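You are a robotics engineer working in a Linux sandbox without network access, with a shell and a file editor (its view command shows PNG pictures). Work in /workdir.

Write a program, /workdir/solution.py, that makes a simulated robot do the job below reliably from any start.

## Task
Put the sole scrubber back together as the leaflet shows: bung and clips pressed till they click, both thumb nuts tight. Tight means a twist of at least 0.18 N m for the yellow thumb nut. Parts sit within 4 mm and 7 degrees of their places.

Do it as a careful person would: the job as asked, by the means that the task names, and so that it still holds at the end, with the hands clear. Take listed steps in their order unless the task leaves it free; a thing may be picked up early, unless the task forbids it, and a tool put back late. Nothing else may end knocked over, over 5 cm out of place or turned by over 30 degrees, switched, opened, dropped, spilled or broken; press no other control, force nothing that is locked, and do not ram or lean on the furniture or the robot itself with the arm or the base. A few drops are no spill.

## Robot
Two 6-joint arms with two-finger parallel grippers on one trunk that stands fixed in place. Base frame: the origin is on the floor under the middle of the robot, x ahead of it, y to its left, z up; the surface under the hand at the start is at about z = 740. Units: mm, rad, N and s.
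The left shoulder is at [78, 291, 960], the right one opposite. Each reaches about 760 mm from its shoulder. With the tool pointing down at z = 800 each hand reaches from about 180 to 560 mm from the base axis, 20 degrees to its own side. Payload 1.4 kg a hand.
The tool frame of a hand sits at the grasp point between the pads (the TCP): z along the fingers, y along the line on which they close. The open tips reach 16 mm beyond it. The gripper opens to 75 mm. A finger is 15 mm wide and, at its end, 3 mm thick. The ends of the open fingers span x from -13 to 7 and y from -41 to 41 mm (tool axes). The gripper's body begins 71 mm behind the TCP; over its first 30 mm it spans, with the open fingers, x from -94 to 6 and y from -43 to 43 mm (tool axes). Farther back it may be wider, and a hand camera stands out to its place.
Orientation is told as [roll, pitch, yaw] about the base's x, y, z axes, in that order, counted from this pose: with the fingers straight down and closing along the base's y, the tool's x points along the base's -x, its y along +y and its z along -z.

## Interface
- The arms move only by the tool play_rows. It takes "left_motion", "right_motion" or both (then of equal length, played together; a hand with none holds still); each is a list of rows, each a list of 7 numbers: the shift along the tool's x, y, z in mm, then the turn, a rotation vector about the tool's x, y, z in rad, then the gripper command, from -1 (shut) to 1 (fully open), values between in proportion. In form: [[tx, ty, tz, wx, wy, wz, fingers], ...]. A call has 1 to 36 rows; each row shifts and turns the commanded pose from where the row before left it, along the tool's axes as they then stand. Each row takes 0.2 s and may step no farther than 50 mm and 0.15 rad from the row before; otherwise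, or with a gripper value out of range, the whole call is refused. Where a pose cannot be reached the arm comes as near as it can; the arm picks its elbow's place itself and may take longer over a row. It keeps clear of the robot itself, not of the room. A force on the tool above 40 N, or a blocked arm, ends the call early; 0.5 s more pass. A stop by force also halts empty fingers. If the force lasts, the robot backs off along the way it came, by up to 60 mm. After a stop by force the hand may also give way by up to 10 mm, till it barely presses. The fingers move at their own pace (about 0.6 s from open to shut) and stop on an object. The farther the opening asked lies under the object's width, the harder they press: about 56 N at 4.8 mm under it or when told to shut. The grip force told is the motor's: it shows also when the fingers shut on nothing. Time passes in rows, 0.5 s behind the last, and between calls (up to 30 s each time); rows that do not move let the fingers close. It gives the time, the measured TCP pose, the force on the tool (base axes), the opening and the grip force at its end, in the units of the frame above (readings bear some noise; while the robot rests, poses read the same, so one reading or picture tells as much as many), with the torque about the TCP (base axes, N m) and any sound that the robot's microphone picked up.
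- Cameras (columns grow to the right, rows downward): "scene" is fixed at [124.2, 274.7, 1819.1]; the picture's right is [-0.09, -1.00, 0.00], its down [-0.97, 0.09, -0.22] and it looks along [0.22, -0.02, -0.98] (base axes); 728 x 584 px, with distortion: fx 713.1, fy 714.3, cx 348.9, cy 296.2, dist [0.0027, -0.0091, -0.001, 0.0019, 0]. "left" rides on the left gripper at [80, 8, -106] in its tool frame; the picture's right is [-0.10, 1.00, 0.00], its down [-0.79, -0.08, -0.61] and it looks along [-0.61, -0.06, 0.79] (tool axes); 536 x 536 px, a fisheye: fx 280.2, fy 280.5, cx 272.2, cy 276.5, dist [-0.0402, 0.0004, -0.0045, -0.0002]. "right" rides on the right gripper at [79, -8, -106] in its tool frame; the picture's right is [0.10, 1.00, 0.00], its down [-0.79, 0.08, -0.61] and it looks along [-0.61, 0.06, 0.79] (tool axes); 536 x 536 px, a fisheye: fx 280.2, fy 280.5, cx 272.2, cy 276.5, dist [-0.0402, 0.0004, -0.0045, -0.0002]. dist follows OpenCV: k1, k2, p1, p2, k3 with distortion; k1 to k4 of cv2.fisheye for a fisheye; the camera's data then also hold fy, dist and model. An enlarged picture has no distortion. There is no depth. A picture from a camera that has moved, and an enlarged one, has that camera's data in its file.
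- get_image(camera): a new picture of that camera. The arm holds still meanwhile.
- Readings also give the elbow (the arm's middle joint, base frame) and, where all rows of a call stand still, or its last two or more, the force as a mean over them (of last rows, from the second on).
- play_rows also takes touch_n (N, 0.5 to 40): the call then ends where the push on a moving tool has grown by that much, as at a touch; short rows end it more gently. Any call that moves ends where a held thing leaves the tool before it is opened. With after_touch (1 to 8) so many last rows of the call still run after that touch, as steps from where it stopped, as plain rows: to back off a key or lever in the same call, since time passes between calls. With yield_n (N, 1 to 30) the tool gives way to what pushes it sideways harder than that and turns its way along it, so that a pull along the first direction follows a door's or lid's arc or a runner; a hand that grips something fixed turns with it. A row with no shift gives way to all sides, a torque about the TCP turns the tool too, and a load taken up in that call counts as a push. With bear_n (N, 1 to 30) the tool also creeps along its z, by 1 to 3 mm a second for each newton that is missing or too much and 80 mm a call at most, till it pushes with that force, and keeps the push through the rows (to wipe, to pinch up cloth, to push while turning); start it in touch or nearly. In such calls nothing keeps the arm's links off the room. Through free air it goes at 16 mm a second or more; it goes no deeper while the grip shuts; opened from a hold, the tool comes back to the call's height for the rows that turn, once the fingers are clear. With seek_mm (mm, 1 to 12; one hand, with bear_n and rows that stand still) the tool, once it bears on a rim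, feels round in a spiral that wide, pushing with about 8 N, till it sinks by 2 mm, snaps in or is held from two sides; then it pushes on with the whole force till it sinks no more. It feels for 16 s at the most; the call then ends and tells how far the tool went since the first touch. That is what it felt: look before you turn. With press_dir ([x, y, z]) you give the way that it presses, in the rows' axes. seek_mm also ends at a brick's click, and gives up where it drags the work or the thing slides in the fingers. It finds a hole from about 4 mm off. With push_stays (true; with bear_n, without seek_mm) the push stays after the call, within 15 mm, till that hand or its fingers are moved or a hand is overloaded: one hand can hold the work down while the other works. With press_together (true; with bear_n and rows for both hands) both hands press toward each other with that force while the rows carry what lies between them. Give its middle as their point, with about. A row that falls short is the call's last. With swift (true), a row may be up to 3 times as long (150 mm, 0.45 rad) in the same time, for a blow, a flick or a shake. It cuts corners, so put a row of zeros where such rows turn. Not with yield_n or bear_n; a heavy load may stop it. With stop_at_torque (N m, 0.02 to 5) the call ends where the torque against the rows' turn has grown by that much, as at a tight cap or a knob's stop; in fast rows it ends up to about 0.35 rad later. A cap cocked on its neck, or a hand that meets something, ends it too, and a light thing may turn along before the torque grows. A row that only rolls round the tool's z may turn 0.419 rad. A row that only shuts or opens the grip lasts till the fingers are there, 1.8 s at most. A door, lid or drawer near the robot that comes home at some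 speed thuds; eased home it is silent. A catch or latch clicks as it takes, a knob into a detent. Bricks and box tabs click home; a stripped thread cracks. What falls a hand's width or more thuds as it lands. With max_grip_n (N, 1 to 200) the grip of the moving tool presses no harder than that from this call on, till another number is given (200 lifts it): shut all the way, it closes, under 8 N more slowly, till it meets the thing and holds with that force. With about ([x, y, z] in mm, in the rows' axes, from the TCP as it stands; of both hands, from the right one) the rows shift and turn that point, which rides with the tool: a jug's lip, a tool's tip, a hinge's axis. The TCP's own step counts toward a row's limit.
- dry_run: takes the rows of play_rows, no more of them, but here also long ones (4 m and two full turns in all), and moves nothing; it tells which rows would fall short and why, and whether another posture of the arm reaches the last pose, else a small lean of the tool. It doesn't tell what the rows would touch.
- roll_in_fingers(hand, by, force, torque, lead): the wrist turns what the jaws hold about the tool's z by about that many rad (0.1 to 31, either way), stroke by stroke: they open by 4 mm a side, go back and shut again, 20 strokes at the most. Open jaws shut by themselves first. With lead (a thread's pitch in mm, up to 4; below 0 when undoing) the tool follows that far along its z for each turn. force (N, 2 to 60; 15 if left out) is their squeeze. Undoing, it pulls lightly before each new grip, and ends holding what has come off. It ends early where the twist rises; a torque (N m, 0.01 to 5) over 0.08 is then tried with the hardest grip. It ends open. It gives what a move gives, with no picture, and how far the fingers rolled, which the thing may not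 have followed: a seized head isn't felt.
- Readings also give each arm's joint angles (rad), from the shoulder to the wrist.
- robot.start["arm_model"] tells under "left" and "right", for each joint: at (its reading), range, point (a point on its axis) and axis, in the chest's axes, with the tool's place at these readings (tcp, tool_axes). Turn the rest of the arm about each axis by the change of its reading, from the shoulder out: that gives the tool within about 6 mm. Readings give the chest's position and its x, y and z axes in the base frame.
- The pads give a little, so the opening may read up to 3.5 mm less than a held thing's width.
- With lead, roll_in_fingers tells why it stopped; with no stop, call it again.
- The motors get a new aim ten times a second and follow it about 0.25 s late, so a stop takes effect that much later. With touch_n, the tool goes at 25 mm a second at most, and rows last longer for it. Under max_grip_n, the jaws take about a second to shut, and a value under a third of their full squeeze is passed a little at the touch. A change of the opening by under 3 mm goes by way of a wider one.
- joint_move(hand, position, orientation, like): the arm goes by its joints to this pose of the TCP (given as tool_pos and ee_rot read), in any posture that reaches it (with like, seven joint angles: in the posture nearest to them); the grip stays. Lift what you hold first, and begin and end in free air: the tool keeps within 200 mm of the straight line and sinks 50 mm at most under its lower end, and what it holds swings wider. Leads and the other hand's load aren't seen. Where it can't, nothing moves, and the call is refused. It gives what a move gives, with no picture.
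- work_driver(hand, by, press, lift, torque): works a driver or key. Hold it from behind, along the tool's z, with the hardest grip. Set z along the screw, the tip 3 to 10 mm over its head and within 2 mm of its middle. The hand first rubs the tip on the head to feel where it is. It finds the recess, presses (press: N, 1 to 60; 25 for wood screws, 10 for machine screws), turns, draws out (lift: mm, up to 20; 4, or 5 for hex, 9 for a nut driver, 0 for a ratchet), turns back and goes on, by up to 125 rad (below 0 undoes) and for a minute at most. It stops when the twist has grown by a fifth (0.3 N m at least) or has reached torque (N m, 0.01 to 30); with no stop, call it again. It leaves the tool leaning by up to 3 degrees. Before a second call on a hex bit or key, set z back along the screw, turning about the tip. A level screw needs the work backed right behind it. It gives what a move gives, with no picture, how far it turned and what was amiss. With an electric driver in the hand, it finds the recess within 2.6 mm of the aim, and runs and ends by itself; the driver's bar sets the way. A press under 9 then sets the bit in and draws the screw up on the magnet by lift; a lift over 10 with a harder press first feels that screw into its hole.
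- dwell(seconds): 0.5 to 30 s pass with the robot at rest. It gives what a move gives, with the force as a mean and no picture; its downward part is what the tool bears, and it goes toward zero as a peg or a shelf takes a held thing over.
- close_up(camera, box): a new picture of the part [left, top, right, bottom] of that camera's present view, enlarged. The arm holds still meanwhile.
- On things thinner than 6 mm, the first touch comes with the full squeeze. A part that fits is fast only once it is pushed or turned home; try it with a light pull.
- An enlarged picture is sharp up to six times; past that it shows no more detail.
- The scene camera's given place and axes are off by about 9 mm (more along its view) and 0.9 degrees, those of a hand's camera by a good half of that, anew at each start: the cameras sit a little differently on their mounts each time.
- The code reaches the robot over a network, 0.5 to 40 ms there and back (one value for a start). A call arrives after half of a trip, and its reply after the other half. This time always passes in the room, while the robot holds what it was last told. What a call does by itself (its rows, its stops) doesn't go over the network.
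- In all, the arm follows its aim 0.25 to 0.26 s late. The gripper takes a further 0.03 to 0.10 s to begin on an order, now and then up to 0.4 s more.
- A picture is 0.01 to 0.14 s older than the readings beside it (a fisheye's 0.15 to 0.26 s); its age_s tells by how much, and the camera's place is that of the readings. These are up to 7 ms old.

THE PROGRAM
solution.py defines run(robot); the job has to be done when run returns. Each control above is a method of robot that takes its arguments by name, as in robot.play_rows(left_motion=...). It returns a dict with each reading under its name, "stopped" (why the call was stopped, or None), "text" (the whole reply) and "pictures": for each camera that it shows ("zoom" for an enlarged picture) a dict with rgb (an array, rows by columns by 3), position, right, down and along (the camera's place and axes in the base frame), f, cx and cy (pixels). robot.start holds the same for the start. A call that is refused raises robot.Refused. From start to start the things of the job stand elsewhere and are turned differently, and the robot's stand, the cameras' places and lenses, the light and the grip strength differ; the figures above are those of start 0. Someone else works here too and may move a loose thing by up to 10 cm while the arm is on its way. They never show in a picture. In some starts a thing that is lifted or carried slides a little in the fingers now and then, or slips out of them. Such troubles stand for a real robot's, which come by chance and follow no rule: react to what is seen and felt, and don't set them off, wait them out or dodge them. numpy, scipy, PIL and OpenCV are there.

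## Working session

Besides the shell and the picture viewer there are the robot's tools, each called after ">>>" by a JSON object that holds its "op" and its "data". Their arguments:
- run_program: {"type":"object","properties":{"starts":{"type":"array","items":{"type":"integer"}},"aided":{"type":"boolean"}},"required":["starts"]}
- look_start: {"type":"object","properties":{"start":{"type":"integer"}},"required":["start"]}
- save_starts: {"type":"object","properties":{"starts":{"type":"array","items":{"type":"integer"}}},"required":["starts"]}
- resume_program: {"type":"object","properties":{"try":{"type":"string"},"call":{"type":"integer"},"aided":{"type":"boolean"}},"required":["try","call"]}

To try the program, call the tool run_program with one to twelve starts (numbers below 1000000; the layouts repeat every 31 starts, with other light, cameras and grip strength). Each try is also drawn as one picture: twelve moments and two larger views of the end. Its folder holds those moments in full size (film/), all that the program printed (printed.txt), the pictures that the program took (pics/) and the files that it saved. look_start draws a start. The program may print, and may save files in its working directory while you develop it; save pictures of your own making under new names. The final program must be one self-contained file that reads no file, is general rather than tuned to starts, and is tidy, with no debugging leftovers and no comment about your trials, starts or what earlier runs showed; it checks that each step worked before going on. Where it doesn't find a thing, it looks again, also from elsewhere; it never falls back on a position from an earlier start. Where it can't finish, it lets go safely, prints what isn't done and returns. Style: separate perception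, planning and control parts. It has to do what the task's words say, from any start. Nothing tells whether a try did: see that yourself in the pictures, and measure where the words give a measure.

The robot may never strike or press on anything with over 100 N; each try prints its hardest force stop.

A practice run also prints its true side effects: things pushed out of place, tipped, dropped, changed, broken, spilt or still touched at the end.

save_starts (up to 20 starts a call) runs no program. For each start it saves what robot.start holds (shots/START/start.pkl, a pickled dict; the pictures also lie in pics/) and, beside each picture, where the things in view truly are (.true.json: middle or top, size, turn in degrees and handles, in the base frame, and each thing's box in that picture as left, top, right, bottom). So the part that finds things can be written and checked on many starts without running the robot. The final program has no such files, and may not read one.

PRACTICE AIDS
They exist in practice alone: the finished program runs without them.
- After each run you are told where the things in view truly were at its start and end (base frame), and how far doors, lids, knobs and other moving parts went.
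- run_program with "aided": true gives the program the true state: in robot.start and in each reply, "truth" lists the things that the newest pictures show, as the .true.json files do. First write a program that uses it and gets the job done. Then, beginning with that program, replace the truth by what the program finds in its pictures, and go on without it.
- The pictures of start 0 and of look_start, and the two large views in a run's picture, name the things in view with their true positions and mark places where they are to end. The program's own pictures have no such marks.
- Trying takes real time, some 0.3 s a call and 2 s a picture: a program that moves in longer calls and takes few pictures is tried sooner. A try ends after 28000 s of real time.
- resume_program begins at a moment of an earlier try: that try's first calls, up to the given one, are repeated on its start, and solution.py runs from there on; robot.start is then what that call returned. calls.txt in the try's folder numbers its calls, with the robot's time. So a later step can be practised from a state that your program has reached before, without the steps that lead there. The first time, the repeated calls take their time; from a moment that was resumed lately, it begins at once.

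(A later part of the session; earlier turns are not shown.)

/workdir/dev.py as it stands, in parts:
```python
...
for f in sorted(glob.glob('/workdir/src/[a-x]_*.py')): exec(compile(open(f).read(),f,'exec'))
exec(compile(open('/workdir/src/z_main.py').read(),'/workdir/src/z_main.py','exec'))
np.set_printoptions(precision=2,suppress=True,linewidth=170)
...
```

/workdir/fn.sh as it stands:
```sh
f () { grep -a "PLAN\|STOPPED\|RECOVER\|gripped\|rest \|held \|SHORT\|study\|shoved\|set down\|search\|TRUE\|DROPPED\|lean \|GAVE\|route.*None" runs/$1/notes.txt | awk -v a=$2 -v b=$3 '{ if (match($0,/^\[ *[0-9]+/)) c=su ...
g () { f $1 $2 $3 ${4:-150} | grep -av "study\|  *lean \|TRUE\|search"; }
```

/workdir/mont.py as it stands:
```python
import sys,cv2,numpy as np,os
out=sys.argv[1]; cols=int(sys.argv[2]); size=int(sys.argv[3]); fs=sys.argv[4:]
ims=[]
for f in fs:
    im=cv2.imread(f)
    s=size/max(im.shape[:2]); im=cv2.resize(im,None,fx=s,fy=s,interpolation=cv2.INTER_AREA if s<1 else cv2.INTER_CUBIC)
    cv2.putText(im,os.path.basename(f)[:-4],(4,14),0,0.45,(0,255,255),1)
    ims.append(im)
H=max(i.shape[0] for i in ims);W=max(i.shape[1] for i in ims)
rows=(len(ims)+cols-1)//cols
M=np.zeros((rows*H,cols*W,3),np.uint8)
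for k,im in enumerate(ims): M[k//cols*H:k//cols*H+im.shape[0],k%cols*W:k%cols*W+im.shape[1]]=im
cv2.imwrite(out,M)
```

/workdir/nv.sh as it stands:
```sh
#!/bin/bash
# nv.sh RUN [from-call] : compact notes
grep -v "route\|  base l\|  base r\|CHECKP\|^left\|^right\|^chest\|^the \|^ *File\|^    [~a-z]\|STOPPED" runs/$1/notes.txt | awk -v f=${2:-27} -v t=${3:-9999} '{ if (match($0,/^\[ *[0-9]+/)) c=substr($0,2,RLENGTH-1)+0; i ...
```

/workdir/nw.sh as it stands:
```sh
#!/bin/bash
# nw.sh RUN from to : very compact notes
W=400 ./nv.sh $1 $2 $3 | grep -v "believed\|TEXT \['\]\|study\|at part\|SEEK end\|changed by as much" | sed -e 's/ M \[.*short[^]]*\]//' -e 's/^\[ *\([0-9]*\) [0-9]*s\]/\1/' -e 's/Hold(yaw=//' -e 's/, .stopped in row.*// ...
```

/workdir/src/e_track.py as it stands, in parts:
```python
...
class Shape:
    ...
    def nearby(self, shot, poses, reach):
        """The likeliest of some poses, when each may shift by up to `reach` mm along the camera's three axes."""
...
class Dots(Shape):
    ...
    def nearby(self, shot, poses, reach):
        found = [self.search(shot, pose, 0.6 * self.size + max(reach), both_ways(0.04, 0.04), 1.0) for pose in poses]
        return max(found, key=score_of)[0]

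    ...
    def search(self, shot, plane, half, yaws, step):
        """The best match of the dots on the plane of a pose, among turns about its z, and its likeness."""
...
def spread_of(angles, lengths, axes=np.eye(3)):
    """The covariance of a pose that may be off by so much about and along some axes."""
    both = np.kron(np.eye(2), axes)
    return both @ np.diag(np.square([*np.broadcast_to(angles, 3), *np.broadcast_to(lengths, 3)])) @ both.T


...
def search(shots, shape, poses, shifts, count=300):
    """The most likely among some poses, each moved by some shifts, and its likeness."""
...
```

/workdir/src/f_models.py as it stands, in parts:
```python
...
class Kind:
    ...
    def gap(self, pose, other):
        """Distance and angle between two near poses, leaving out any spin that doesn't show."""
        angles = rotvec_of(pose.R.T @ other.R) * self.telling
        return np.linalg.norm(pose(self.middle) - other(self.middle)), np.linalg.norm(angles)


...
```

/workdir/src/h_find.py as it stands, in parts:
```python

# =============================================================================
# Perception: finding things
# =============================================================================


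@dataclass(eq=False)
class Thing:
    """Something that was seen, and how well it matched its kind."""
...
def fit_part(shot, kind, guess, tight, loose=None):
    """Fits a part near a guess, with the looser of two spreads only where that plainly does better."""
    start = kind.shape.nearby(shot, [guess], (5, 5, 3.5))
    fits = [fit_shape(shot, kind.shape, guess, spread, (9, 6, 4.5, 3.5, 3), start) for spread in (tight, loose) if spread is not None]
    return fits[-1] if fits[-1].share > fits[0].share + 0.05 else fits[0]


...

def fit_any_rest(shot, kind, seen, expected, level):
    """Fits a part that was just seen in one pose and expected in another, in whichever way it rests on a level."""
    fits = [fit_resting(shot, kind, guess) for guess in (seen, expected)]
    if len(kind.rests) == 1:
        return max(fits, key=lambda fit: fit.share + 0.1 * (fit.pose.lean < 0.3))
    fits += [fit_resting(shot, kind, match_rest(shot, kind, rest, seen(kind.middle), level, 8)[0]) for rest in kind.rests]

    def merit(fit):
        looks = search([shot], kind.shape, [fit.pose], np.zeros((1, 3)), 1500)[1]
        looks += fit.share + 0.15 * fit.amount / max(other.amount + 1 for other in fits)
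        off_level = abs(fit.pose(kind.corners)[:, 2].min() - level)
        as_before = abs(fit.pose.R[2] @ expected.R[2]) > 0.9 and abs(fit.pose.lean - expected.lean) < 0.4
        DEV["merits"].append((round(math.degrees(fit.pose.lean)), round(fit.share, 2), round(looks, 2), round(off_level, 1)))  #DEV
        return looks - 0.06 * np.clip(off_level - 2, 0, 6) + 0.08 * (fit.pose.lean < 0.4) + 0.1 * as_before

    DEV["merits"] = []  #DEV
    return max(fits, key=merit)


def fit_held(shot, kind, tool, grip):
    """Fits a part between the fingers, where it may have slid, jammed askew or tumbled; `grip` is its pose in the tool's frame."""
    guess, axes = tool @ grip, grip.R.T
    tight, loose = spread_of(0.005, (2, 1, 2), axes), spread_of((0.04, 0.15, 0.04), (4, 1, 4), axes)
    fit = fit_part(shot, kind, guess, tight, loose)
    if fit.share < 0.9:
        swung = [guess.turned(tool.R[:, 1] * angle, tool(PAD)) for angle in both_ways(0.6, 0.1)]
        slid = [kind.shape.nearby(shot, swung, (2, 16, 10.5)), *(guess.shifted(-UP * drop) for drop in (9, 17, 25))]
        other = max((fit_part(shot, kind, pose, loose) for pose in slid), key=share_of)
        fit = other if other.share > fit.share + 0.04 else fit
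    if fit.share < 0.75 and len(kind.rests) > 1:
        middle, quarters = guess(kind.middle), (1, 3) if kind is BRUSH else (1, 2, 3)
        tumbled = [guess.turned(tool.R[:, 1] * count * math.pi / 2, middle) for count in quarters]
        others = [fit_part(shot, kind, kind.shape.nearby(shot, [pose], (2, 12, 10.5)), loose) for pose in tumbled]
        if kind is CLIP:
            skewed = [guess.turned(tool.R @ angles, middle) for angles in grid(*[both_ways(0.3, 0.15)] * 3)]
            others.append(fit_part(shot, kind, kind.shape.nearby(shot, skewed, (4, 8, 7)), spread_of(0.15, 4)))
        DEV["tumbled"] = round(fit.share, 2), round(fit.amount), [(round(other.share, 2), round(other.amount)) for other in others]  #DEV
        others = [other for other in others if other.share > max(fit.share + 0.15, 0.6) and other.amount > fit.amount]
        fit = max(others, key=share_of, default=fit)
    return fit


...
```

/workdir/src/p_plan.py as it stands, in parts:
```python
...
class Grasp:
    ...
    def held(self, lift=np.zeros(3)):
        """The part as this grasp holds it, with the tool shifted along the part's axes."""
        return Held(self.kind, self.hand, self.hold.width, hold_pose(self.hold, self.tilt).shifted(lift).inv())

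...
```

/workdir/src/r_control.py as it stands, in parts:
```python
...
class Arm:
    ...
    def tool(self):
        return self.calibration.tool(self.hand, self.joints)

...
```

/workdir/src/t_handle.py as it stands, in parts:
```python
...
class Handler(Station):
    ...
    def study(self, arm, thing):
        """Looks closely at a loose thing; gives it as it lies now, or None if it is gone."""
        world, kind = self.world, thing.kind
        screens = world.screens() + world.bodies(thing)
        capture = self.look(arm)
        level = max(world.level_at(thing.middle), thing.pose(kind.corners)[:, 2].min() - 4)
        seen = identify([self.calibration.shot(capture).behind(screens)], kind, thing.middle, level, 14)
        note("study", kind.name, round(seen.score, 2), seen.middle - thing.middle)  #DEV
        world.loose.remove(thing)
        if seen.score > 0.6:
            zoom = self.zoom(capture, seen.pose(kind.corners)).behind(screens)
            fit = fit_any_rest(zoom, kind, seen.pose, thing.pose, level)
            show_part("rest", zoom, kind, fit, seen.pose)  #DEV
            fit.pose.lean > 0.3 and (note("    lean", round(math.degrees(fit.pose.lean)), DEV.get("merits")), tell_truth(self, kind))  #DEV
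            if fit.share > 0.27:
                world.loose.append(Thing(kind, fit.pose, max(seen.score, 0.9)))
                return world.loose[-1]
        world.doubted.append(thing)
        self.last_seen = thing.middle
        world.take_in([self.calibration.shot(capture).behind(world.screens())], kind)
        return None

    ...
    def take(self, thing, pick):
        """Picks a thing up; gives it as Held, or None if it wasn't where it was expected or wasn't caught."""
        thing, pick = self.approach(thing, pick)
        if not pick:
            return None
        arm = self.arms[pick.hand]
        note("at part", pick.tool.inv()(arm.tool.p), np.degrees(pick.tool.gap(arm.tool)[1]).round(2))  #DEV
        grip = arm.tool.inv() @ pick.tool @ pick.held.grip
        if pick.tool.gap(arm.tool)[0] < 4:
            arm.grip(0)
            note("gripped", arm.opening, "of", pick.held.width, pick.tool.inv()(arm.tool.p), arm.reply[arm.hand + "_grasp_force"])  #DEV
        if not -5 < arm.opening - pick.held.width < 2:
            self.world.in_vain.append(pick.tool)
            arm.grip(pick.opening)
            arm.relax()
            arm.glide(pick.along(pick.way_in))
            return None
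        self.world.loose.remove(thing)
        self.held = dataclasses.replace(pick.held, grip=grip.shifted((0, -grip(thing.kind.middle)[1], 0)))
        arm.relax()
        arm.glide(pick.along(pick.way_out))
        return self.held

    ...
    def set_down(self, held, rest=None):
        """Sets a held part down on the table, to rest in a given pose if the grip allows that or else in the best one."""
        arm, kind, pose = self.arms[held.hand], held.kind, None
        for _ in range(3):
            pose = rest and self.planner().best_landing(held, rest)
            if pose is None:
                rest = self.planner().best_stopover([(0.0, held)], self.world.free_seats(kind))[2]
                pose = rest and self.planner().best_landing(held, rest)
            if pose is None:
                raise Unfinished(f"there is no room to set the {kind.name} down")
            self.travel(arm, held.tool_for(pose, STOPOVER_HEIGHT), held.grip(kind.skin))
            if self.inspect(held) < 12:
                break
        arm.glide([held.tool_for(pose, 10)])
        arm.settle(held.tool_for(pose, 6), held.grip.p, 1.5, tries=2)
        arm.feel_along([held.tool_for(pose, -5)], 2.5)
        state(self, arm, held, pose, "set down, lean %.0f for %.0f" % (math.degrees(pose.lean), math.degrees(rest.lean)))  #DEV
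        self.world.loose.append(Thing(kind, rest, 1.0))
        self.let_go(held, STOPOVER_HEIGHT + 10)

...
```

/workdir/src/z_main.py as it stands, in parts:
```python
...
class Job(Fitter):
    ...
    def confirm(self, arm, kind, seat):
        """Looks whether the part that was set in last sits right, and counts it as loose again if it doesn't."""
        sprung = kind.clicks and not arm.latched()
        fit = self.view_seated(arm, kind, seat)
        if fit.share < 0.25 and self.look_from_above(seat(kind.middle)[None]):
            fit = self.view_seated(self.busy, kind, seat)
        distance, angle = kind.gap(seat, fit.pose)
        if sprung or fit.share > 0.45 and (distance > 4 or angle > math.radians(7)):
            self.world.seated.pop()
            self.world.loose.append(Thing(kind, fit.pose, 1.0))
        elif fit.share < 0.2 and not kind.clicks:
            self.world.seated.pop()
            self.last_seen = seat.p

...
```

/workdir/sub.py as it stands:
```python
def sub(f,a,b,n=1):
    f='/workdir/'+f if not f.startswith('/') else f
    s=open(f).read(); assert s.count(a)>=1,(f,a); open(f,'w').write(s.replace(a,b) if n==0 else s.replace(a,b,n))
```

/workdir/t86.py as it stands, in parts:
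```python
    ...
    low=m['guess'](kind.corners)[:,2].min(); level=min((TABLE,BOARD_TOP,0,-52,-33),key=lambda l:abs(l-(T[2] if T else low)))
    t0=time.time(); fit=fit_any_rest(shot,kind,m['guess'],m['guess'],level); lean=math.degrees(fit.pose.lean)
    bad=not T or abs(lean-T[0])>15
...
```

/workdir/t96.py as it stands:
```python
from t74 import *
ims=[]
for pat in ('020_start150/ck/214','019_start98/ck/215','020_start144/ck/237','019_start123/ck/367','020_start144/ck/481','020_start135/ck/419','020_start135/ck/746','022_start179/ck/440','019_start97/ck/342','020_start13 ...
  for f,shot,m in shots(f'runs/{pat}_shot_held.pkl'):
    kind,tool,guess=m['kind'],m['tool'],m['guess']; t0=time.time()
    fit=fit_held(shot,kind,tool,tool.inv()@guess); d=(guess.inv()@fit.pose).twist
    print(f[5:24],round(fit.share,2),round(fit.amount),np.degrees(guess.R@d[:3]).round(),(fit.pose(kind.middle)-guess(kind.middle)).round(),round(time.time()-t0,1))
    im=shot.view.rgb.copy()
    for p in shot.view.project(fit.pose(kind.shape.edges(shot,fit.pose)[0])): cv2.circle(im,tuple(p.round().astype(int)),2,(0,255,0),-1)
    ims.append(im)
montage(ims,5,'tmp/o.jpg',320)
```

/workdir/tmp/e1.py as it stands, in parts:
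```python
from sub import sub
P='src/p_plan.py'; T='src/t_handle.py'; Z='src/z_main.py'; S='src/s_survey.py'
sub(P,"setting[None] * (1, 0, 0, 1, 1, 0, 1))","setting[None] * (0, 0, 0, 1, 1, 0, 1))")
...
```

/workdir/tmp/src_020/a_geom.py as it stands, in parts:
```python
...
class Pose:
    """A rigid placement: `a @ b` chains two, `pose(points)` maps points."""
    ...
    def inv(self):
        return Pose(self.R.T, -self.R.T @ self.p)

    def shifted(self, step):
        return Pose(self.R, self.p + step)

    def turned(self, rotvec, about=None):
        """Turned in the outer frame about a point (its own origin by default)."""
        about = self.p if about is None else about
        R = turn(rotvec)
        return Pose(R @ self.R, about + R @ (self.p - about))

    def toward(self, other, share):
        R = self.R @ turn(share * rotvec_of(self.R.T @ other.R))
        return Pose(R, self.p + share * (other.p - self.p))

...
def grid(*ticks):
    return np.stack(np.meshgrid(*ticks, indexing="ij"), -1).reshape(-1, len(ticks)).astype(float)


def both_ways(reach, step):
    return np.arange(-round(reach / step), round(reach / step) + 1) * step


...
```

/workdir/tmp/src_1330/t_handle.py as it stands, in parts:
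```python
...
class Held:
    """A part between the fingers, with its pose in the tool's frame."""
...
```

```bash
cd /workdir; PYTHONPATH=. python3 - <<'E'
from sub import sub
sub('src/h_find.py','''        if kind is CLIP:
            skewed = [guess.turned(tool.R @ angles, middle) for angles in grid(*[both_ways(0.3, 0.15)] * 3)]
            others.append(fit_part(shot, kind, kind.shape.nearby(shot, skewed, (4, 8, 7)), spread_of(0.15, 4)))
''','''        others.append(fit_part(shot, kind, fit.pose, spread_of(0.15, 4)))
''')
sub('src/t_handle.py','''        grip = arm.tool.inv() @ pick.tool @ pick.held.grip
        if pick.tool.gap(arm.tool)[0] < 4:
''','''        tool, pose = arm.tool, pick.tool @ pick.held.grip
        if pick.tool.gap(tool)[0] < 4:
''')
sub('src/t_handle.py','''        if not -5 < arm.opening - pick.held.width < 2:
''','''        excess = arm.opening - pick.held.width
        if not -5 < excess < (5 if pick.askew else 2):
''')
sub('src/t_handle.py','''        self.held = dataclasses.replace(pick.held, grip=grip.shifted((0, -grip(thing.kind.middle)[1], 0)))
''','''        if pick.askew and thing.kind is CLIP and excess > 0:
            pose = min((thing.pose @ Pose(R) for R in thing.kind.alike), key=lambda lying: lying.gap(pose)[1]).toward(pose, 0.3)
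        grip = tool.inv() @ pose
        grip = grip.shifted((0, -grip(thing.kind.middle)[1], 0))
        self.held = Held(thing.kind, pick.hand, pick.held.width + max(excess, 0), grip)
''')
E
python3 t96.py | head -5; . ./fn.sh; g 022_start171 150 240 150;  g 022_start157 285 325 150; cat tmp/r51
```

```text
020_start150/ck/214 0.1 2 [ 0. -0. -0.] [-0. -0. -0.] 0.6
019_start98/ck/215_ 0.14 20 [0. 0. 0.] [2. 2. 1.] 3.6
020_start144/ck/237 0.81 145 [-2.  3.  6.] [-0. -0.  3.] 3.8
019_start123/ck/367 0.85 106 [ 5. -1.  0.] [-4.  1. -4.] 3.3
020_start144/ck/481 0.33 52 [-24. -25.   1.] [ 8. -5. -5.] 5.2
151 gripped 46.4 of 47 [-0.5 -0.2 -0.2] 50.4
158 DROPPED roller brush [-249.0 -103.2 21.8]
161 PLAN roller brush [-238.1 -97.5 -48.9 ] cost 0.2 ('left', 15, 67.0) [ 0. -39. 8.]
165 rest roller brush share 0.6 78 [-0.0 0. 2.6] [0.0 1.7 0.2]
170 gripped 46.4 of 47 [ 0.1 -0.5 0.2] 50.8
178 held roller brush share 0.6 67 [ 0.0 -2.1 -0.1] [ 0.7 -0.0 0.4]
197 PLAN roller brush [ -2.1 -39.0 12.1] cost 0.2 ('left', 15, 67.0) [ 0. -39. 8.]
201 rest roller brush share 0.6 77 [ 5.3 0.4 179.8] [ 2.4 -0.2 7.2]
208 gripped 46.4 of 47 [-0.3 -1.8 0.3] 51.0
216 held roller brush share 0.6 70 [ 0.0 -1.5 0.2] [1.2 0.0 0.9]
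235 PLAN clip [204. 11.7 -58.4] cost 0.3 ('left', 22, 48.0) [-66. -39. 0.]
235 PLAN clip [-173.3 -2.4 -58.4] cost 1.8 ('left', -7, 37.0) [-280. -132. -72.]
239 rest clip share 0.8 180 [-0.9 -1.5 -1.0] [-1.7 0.2 -1.5]
293 PLAN clip [-462.6 -104.6 -58.4] cost 8.8 ('left', 150, 48.0) [-388.2 -5.2 -63.4 ]
299 rest clip share 0.7 79 [-1.1 0.1 0.7] [-0.4 -1.5 0.7]
299 PLAN clip [-459.4 -103.1 -57.7] cost 0.2 ('left', 15, 48.0) [-66. -39. 0.]
303 rest clip share 0.7 154 [-0.0 -0.0 1. ] [0.0 0.0 0.0]
303 PLAN clip [-462.1 -104.9 -58.4] cost 8.8 ('left', 150, 48.0) [-388.2 -5.2 -63.4 ]
307 rest clip share 0.7 79 [-0.8 0.2 1.1] [-0.3 -1.2 0.5]
307 PLAN clip [-460.6 -105.0 -57.8] cost 0.2 ('left', 15, 48.0) [-66. -39. 0.]
311 rest clip share 0.8 163 [-0.4 -0.2 0.9 ] [-0.7 -0.8 -0.1]
311 PLAN clip [-462.2 -105.0 -58.6] cost 8.8 ('left', 150, 48.0) [-388.2 -5.2 -63.4 ]
315 rest clip share 0.7 78 [-1.3 -0.0 1.0] [-0.1 -0.4 0.8]
315 PLAN clip [-460.5 -105.2 -57.5] cost 0.2 ('left', 15, 48.0) [-66. -39. 0.]
319 rest clip share 0.7 151 [-0.0 -0.0 1.0] [ 0.3 -0.5 0.1]
319 PLAN clip [-462.0 -104.8 -58.3] cost 8.8 ('left', 150, 48.0) [-388.2 -5.2 -63.4 ]
323 rest clip share 0.6 75 [146.6 104.1 -0.0] [-0.3 -0.7 27.8]
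 0  
 1  
 2 | side brush #1 [  64. -119.  -44.] d6 s0.73 lean0 
 3  
 4 | side brush #1 [179.  14. -44.] d8 s0.72 lean0 
 5 | soap bottle #1 [124. 221. -55.] d57 s0.71 lean90| soap bottle #2 [66. 96. 42.] d81 s0.70 lean0 
 6  
 7 | soap bottle #1 [373.  11. -55.] d61 s0.64 lean90 
 8 | soap bottle #1 [108.  44.  42.] d79 s0.73 lean0| soap bottle #2 [42. 56. 42.] d86 s0.64 lean0 
 9 | roller brush #1 [ 23. -37. -29.] d358 s0.65 lean0 
10  
11 | axle clip #1 [-42. 125. -58.] d23 s0.67 lean180 
12  
13 | axle clip #1 [ 79. 130. -58.] d11 s0.71 lean0 
14  
15 | side brush #2 [-170.   19.  -44.] d249 s0.63 lean90 
16  
18 | roller brush #1 [ 31. -42. -29.] d319 s0.63 lean0 
19 | axle clip #1 [ 36. 140. -58.] d42 s0.68 lean180| MISSED axle clip [ 67. 113. -62.] 
20  
21  
22  
```

```bash
cd /workdir; WW=200 ./nw.sh 022_start171 178 235 | grep -av "base\|route\|CHECK"; WW=260 ./nw.sh 022_start157 285 345 | grep -av "base\|route\|CHECK" | sed 's/np.float64//g'; python3 mont.py tmp/o.jpg 4 400 $(ls runs/022_start157/dbg/*rest* | awk -F'[/_]' '$5>=299 && $5<=323') $(ls runs/022_start171/dbg/*done* | awk -F'[/_]' '$5>=190 && $5<=200')
```

```text
178 held roller brush share 0.61 amount 67 [ 0.09 -2.16 -0.13] [ 0.79 -0.07 0.43]
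184 settled off [ 0.39 -0.12 17. ] rot [0.05 0.09 0.03] F [1.1, 0.1, -2.0] []
186 entered off [-0.03 0.6 6.74] rot [ 0.03 0.21 -0.05] F [1.5, -1.5, 2.5] []
188 pressed 3 off [-0.53 0.47 5.17] rot [ 0.14 0.38 -0.05] F [0.0, -1.6, 5.3] []
190 pressed 10 off [-0.51 0.28 4.26] rot [ 0.13 0.39 -0.09] F [-0.3, -0.7, 14.4] []
197 done roller brush share 0.74 amount 78 [-0.29 3.42 0.02] [-2.11 -0.09 4.19]
197 TRUE [ -0. -45.49 11.37] yaw 180 tilt 4 [796.0, 854.0]
197 PLAN roller brush [ -2.11 -39.09 12.19] cost 0.2 ('left', 15, 67.0) [ 0. -39. 8.]
201 rest roller brush share 0.66 amount 77 [ 5.38 0.46 179.87] [ 2.43 -0.21 7.27]
208 gripped 46.4 of 47 [-0.38 -1.88 0.39] 51.0
216 held roller brush share 0.66 amount 70 [ 0.06 -1.53 0.26] [1.28 0.01 0.93]
224 settled off [ 0.22 -0.47 17.91] rot [-0.15 0.05 -0.1 ] F [0.6, 0.5, -2.5] []
226 entered off [0.18 0.63 6.55] rot [-0.01 0.06 -0.01] F [-0.3, -1.4, 0.5] []
228 pressed 3 off [0.88 0.34 1.09] rot [-0.08 -0.15 0.04] F [0.3, 0.6, 3.8] []
235 done roller brush share 0.73 amount 74 [ 0. -0.01 0.17] [-0. 0.01 0.04]
235 TRUE [ 3.01 -45.49 6.71] yaw 180 tilt 1 [796.0, 844.0]
235 PLAN axle clip [204. 11.79 -58.45] cost 0.3 ('left', 22, 48.0) [-66. -39. 0.]
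235 PLAN axle clip [-173.32 -2.47 -58.45] cost 1.8 ('left', -7, 37.0) [-280. -132. -72.]
286 TEXT ['heard: snap']
286 pressed 3 off [ 2.98 0.08 -0.63] rot [-0.1 -0.14 -0.09] F [-1.0, 1.7, 3.6] ['snap']
293 done axle clip share 0.81 amount 92 [0.11 1.43 0.57] [ 1.12 0.56 -0.69]
293 TRUE [ 66.64 -34.88 14.61] yaw 0 tilt 0 [812.0, 839.0]
293 PLAN axle clip [-462.68 -104.68 -58.45] cost 8.8 ('left', 150, 48.0) [-388.27 -5.23 -63.4 ]
299 rest axle clip share 0.70 amount 79 [-1.16 0.13 0.76] [-0.49 -1.52 0.71]
299 PLAN axle clip [-459.41 -103.13 -57.74] cost 0.2 ('left', 15, 48.0) [-66. -39. 0.]
303 rest axle clip share 0.78 amount 154 [-0.08 -0.05 1. ] [0.01 0.09 0.04]
303 lean 180 [(180, (0.78), (1.83), (0.0)), (1, (0.42), (0.78), (0.1)), (1, (0.26), (0.96), (2.0)), (90, (0.3), (1.17), (0.2)), (89, np.floa
303 TRUE [ 66.64 -34.88 14.61] yaw 0 tilt 0 [812.0, 839.0]
303 PLAN axle clip [-462.18 -104.92 -58.41] cost 8.8 ('left', 150, 48.0) [-388.27 -5.23 -63.4 ]
307 rest axle clip share 0.70 amount 79 [-0.83 0.22 1.13] [-0.38 -1.22 0.59]
307 PLAN axle clip [-460.65 -105.01 -57.86] cost 0.2 ('left', 15, 48.0) [-66. -39. 0.]
311 rest axle clip share 0.83 amount 163 [-0.48 -0.25 0.9 ] [-0.7 -0.84 -0.17]
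311 lean 179 [(179, (0.82), (1.87), (0.3)), (2, (0.46), (0.84), (0.2)), (2, (0.26), (0.95), (2.0)), (90, (0.29), (1.15), (0.4)), (90, np.flo
311 TRUE [ 66.64 -34.88 14.61] yaw 0 tilt 0 [812.0, 839.0]
311 PLAN axle clip [-462.22 -105.03 -58.62] cost 8.8 ('left', 150, 48.0) [-388.27 -5.23 -63.4 ]
315 rest axle clip share 0.70 amount 78 [-1.31 -0.02 1.01] [-0.17 -0.49 0.88]
315 PLAN axle clip [-460.53 -105.21 -57.58] cost 0.2 ('left', 15, 48.0) [-66. -39. 0.]
319 rest axle clip share 0.77 amount 151 [-0.07 -0.05 1.01] [ 0.36 -0.51 0.14]
319 lean 180 [(180, (0.76), (1.81), (0.1)), (1, (0.43), (0.79), (0.3)), (0, (0.2), (0.83), (0.8)), (90, (0.36), (1.22), (0.5)), (90, np.floa
319 TRUE [ 66.64 -34.88 14.61] yaw 0 tilt 0 [812.0, 839.0]
319 PLAN axle clip [-462.02 -104.81 -58.31] cost 8.8 ('left', 150, 48.0) [-388.27 -5.23 -63.4 ]
323 rest axle clip share 0.68 amount 75 [146.67 104.19 -0.05] [-0.34 -0.76 27.87]
323 lean 180 [(0, (0.68), (1.71), (0.7)), (180, (0.68), (1.7), (0.7)), (0, (0.68), (1.71), (0.7)), (90, (0.29), (0.98), (0.0)), (88, np.floa
323 TRUE [ 66.64 -34.88 14.61] yaw 0 tilt 0 [812.0, 839.0]
330 gripped 26.9 of 28 [ 0.39 0.28 -0.51] 57.0
338 held axle clip share 0.67 amount 69 [-0.58 0.86 0.03] [ 1.46 0.26 -0.52]
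344 set down, lean 104 for 90 off [0.18 0.83 0.6 ] rot [ 0.08 0.12 -0.3 ] F [-0.3, -1.1, 3.9] ['snap']
```

View /workdir/tmp/o.jpg

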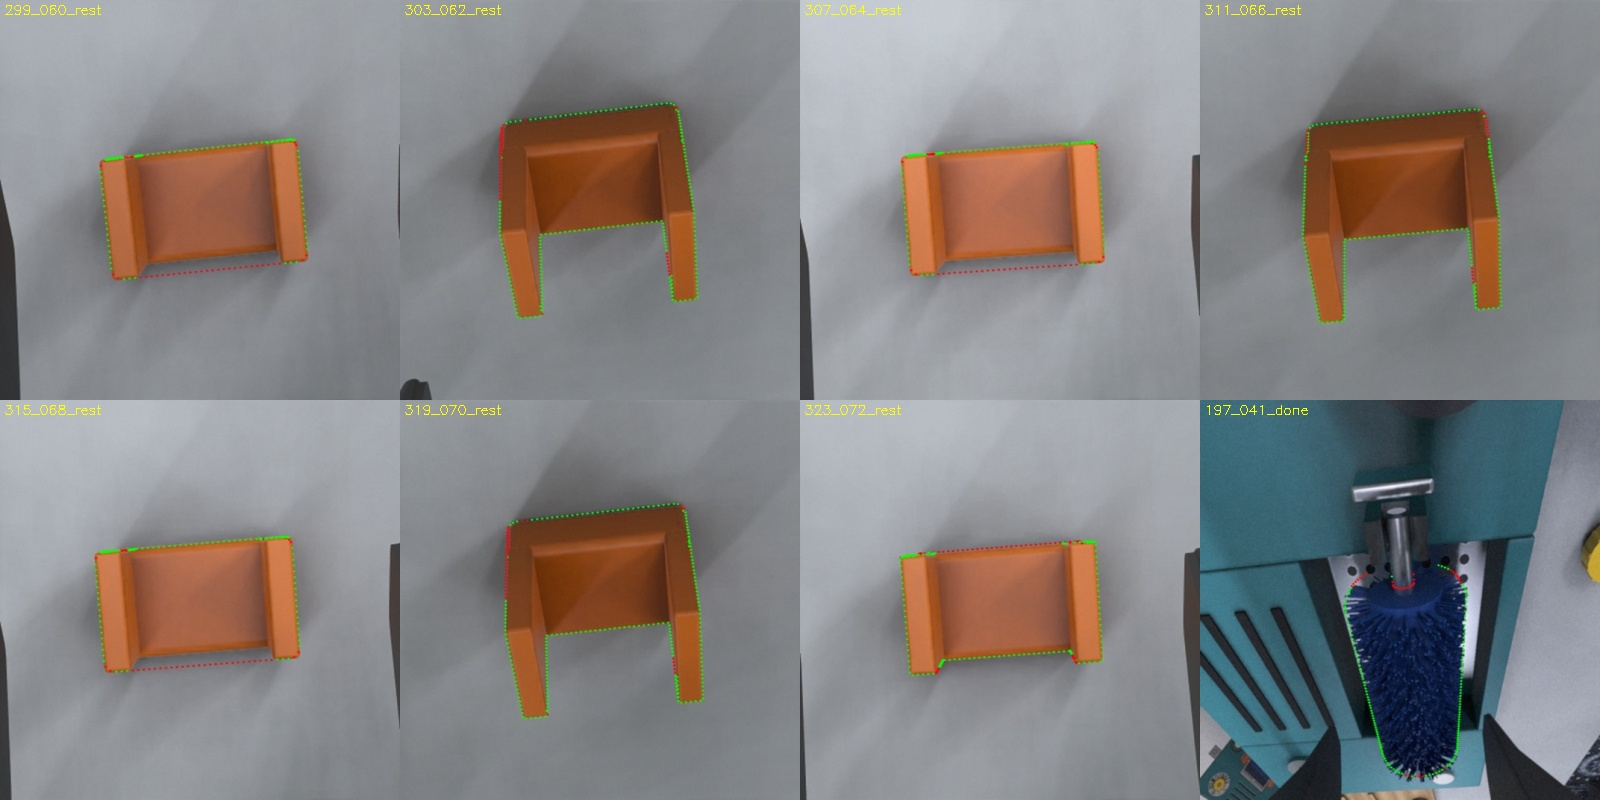

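```bash
cd /workdir; PYTHONPATH=. python3 - <<'E'
from sub import sub
sub('src/h_find.py','''def fit_any_rest(shot, kind, seen, expected, level):
    """Fits a part that was just seen in one pose and expected in another, in whichever way it rests on a level."""
''','''def fit_any_rest(shot, thing, seen, level):
    """Fits a known thing that was just seen in a pose, in whichever way it rests on a level."""
    kind, expected = thing.kind, thing.pose
''')
sub('src/h_find.py','''+ 0.08 * (fit.pose.lean < 0.4) + 0.1 * as_before''','''+ 0.08 * (fit.pose.lean < 0.4) + trust * as_before''')
sub('src/h_find.py','''
    def merit(fit):''','''    trust = 0.1 if thing.score < SURE else 0.3

    def merit(fit):''')
sub('src/h_find.py','''# =============================================================================


@dataclass(eq=False)
class Thing:''','''# =============================================================================

SURE = 0.95


@dataclass(eq=False)
class Thing:''')
sub('src/t_handle.py','fit_any_rest(zoom, kind, seen.pose, thing.pose, level)','fit_any_rest(zoom, thing, seen.pose, level)')
sub('src/t_handle.py','Thing(kind, fit.pose, max(seen.score, 0.9))','Thing(kind, fit.pose, SURE)')
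sub('src/t_handle.py','Thing(kind, rest, 1.0)','Thing(kind, rest, 0.9)')
sub('src/z_main.py','Thing(kind, fit.pose, 1.0)','Thing(kind, fit.pose, 0.9)')
sub('t86.py',"fit_any_rest(shot,kind,m['guess'],m['guess'],level)","fit_any_rest(shot,Thing(kind,m['guess'],0.8),m['guess'],level)")
E
python3 - <<'E'
import re,glob,collections
import numpy as np
H=collections.defaultdict(list)
for f in sorted(glob.glob('runs/0*/notes.txt')):
    if int(f[5:8])<19: continue
    for l in open(f,errors='ignore'):
        m=re.search(r'  done (\w+ )?(\w+) share ([\d.]+) amount (\d+) \[([^\]]*)\] \[([^\]]*)\]',l)
        if m:
            r,p=(np.array(m[k].split(),float) for k in (5,6)); H[(m[1] or '')+m[2]].append((float(m[3]),np.hypot(*r[:2]),np.linalg.norm(p),p[2],f[5:8]+'_'+f[14:17].strip('/n')+':'+l[1:5].strip()))
fmt=lambda x:'(%.2f %.1f° %.1f z%.1f %s)'%x
for k,v in H.items():
    print(k,len(v)); print('  low share',*map(fmt,sorted(v)[:5])); print('  far',*map(fmt,sorted(v,key=lambda x:-x[2])[:6])); print('  tilt',*map(fmt,sorted(v,key=lambda x:-x[1])[:4]))
E
```

```text
drain bung 34
  low share (0.91 0.2° 0.7 z0.4 020_141:235) (0.92 0.3° 0.8 z-0.1 019_112:81) (0.94 3.0° 1.0 z0.5 019_101:77) (0.95 0.1° 0.7 z-0.2 020_134:79) (0.95 0.2° 0.8 z0.3 022_184:170)
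  far (0.97 0.1° 1.6 z0.4 020_150:113) (0.97 0.3° 1.5 z0.6 020_125:134) (0.98 2.0° 1.4 z1.1 019_98:80) (0.98 2.3° 1.3 z0.2 019_116:79) (0.98 2.1° 1.2 z1.2 019_102:77) (0.97 0.3° 1.1 z0.8 019_99:78)
  tilt (0.97 3.1° 1.1 z0.7 019_97:75) (0.94 3.0° 1.0 z0.5 019_101:77) (0.98 2.3° 1.3 z0.2 019_116:79) (0.98 2.1° 1.2 z1.2 019_102:77)
sieve 34
  low share (0.83 0.3° 10.5 z-2.4 019_123:129) (0.95 0.1° 1.5 z0.4 020_141:306) (0.99 0.0° 1.3 z-0.6 020_125:208) (1.00 0.0° 1.2 z-0.1 020_150:185) (1.00 0.0° 1.2 z-0.8 022_175:121)
  far (0.83 0.3° 10.5 z-2.4 019_123:129) (1.00 0.2° 2.7 z0.7 022_173:149) (1.00 0.2° 1.8 z-0.5 022_157:136) (1.00 0.1° 1.8 z-0.1 019_116:117) (1.00 0.2° 1.8 z-0.0 022_155:164) (1.00 0.1° 1.7 z-0.1 022_183:134)
  tilt (0.83 0.3° 10.5 z-2.4 019_123:129) (1.00 0.2° 1.5 z-0.2 022_170:123) (1.00 0.2° 1.6 z-0.1 019_101:115) (1.00 0.2° 1.5 z-0.0 020_131:153)
roller brush 35
  low share (0.66 0.1° 0.2 z0.2 019_107:153) (0.70 0.0° 0.3 z0.0 022_180:205) (0.71 0.0° 0.6 z0.0 022_179:299) (0.73 0.0° 0.0 z0.0 022_171:235) (0.73 0.0° 0.7 z-0.0 019_101:155)
  far (0.74 2.6° 5.4 z5.0 020_150:335) (0.74 3.4° 4.7 z4.2 022_171:197) (0.81 1.7° 3.0 z2.3 019_98:160) (0.89 0.6° 2.9 z-0.9 020_141:511) (0.79 0.2° 2.4 z1.0 019_120:168) (0.78 1.5° 2.2 z0.5 019_123:210)
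  tilt (0.74 3.4° 4.7 z4.2 022_171:197) (0.74 2.6° 5.4 z5.0 020_150:335) (0.81 1.7° 3.0 z2.3 019_98:160) (0.78 1.5° 2.2 z0.5 019_123:210)
axle clip 79
  low share (0.71 0.0° 0.6 z-0.0 019_101:193) (0.71 0.3° 0.6 z0.3 019_116:273) (0.72 0.2° 0.9 z-0.0 019_107:386) (0.73 0.1° 0.7 z0.2 022_155:471) (0.73 0.3° 0.8 z0.3 020_144:316)
  far (0.94 0.3° 2.7 z0.1 019_99:248) (0.77 1.6° 2.7 z-2.5 022_156:195) (0.80 1.3° 2.2 z-1.1 019_102:207) (0.81 0.4° 2.1 z-1.1 019_101:545) (0.80 0.4° 2.0 z-1.2 020_139:228) (0.86 1.9° 1.9 z-0.1 020_131:239)
  tilt (0.82 2.9° 1.7 z-0.8 022_155:539) (0.83 2.4° 1.0 z-0.1 019_99:212) (0.82 2.4° 0.7 z-0.6 019_112:232) (0.84 2.4° 1.0 z-0.3 019_120:206)
side brush 51
  low share (0.42 0.2° 0.6 z0.6 022_156:333) (0.43 0.1° 0.4 z0.4 020_134:408) (0.43 0.2° 0.7 z0.6 020_125:464) (0.46 0.2° 0.6 z0.6 022_155:581) (0.46 0.2° 0.4 z0.3 020_149:303)
  far (0.54 0.3° 1.3 z-0.8 019_102:315) (0.50 0.2° 1.2 z1.1 019_107:488) (0.46 0.3° 1.0 z0.8 020_149:345) (0.55 0.2° 1.0 z0.1 020_139:338) (0.55 0.3° 0.9 z0.8 022_183:409) (0.51 0.3° 0.8 z0.8 019_123:514)
  tilt (0.48 0.4° 0.8 z0.7 022_171:489) (0.51 0.3° 0.8 z0.8 019_123:514) (0.46 0.3° 1.0 z0.8 020_149:345) (0.54 0.3° 0.5 z-0.1 020_131:337)
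thumb nut 129
  low share (0.57 0.5° 4.2 z4.2 022_170:393) (0.62 0.6° 3.4 z3.4 020_139:439) (0.64 0.7° 0.1 z0.1 022_170:495) (0.69 0.1° 0.9 z0.7 022_171:582) (0.70 0.2° 0.9 z0.8 022_170:389)
  far (0.88 0.4° 5.6 z5.5 020_149:401) (0.71 0.2° 5.1 z5.0 019_112:723) (0.88 0.5° 4.9 z4.8 019_98:424) (0.78 0.3° 4.9 z4.8 020_125:678) (0.89 0.1° 4.8 z4.7 019_123:734) (0.86 0.5° 4.8 z4.7 022_156:555)
  tilt (0.74 2.5° 1.3 z-0.1 022_156:375) (0.81 1.0° 2.0 z0.2 019_112:870) (0.73 0.7° 0.9 z0.4 019_123:728) (0.87 0.7° 3.2 z3.2 020_125:510)
soap bottle 25
  low share (0.62 0.2° 0.6 z0.3 022_171:641) (0.66 0.2° 0.8 z-0.7 022_183:887) (0.69 0.3° 1.0 z0.3 020_134:784) (0.72 0.3° 0.7 z0.2 019_107:876) (0.74 0.1° 0.2 z0.1 022_180:851)
  far (0.78 0.4° 2.5 z2.1 022_175:929) (0.80 0.2° 2.2 z1.3 020_137:1388) (0.82 0.5° 2.2 z1.0 019_120:782) (0.79 0.1° 1.6 z1.0 022_155:728) (0.86 0.2° 1.2 z0.6 020_139:810) (0.69 0.3° 1.0 z0.3 020_134:784)
  tilt (0.82 0.5° 2.2 z1.0 019_120:782) (0.82 0.5° 0.9 z0.3 019_116:796) (0.75 0.4° 0.6 z0.1 019_123:884) (0.79 0.4° 0.9 z0.2 019_97:786)
```

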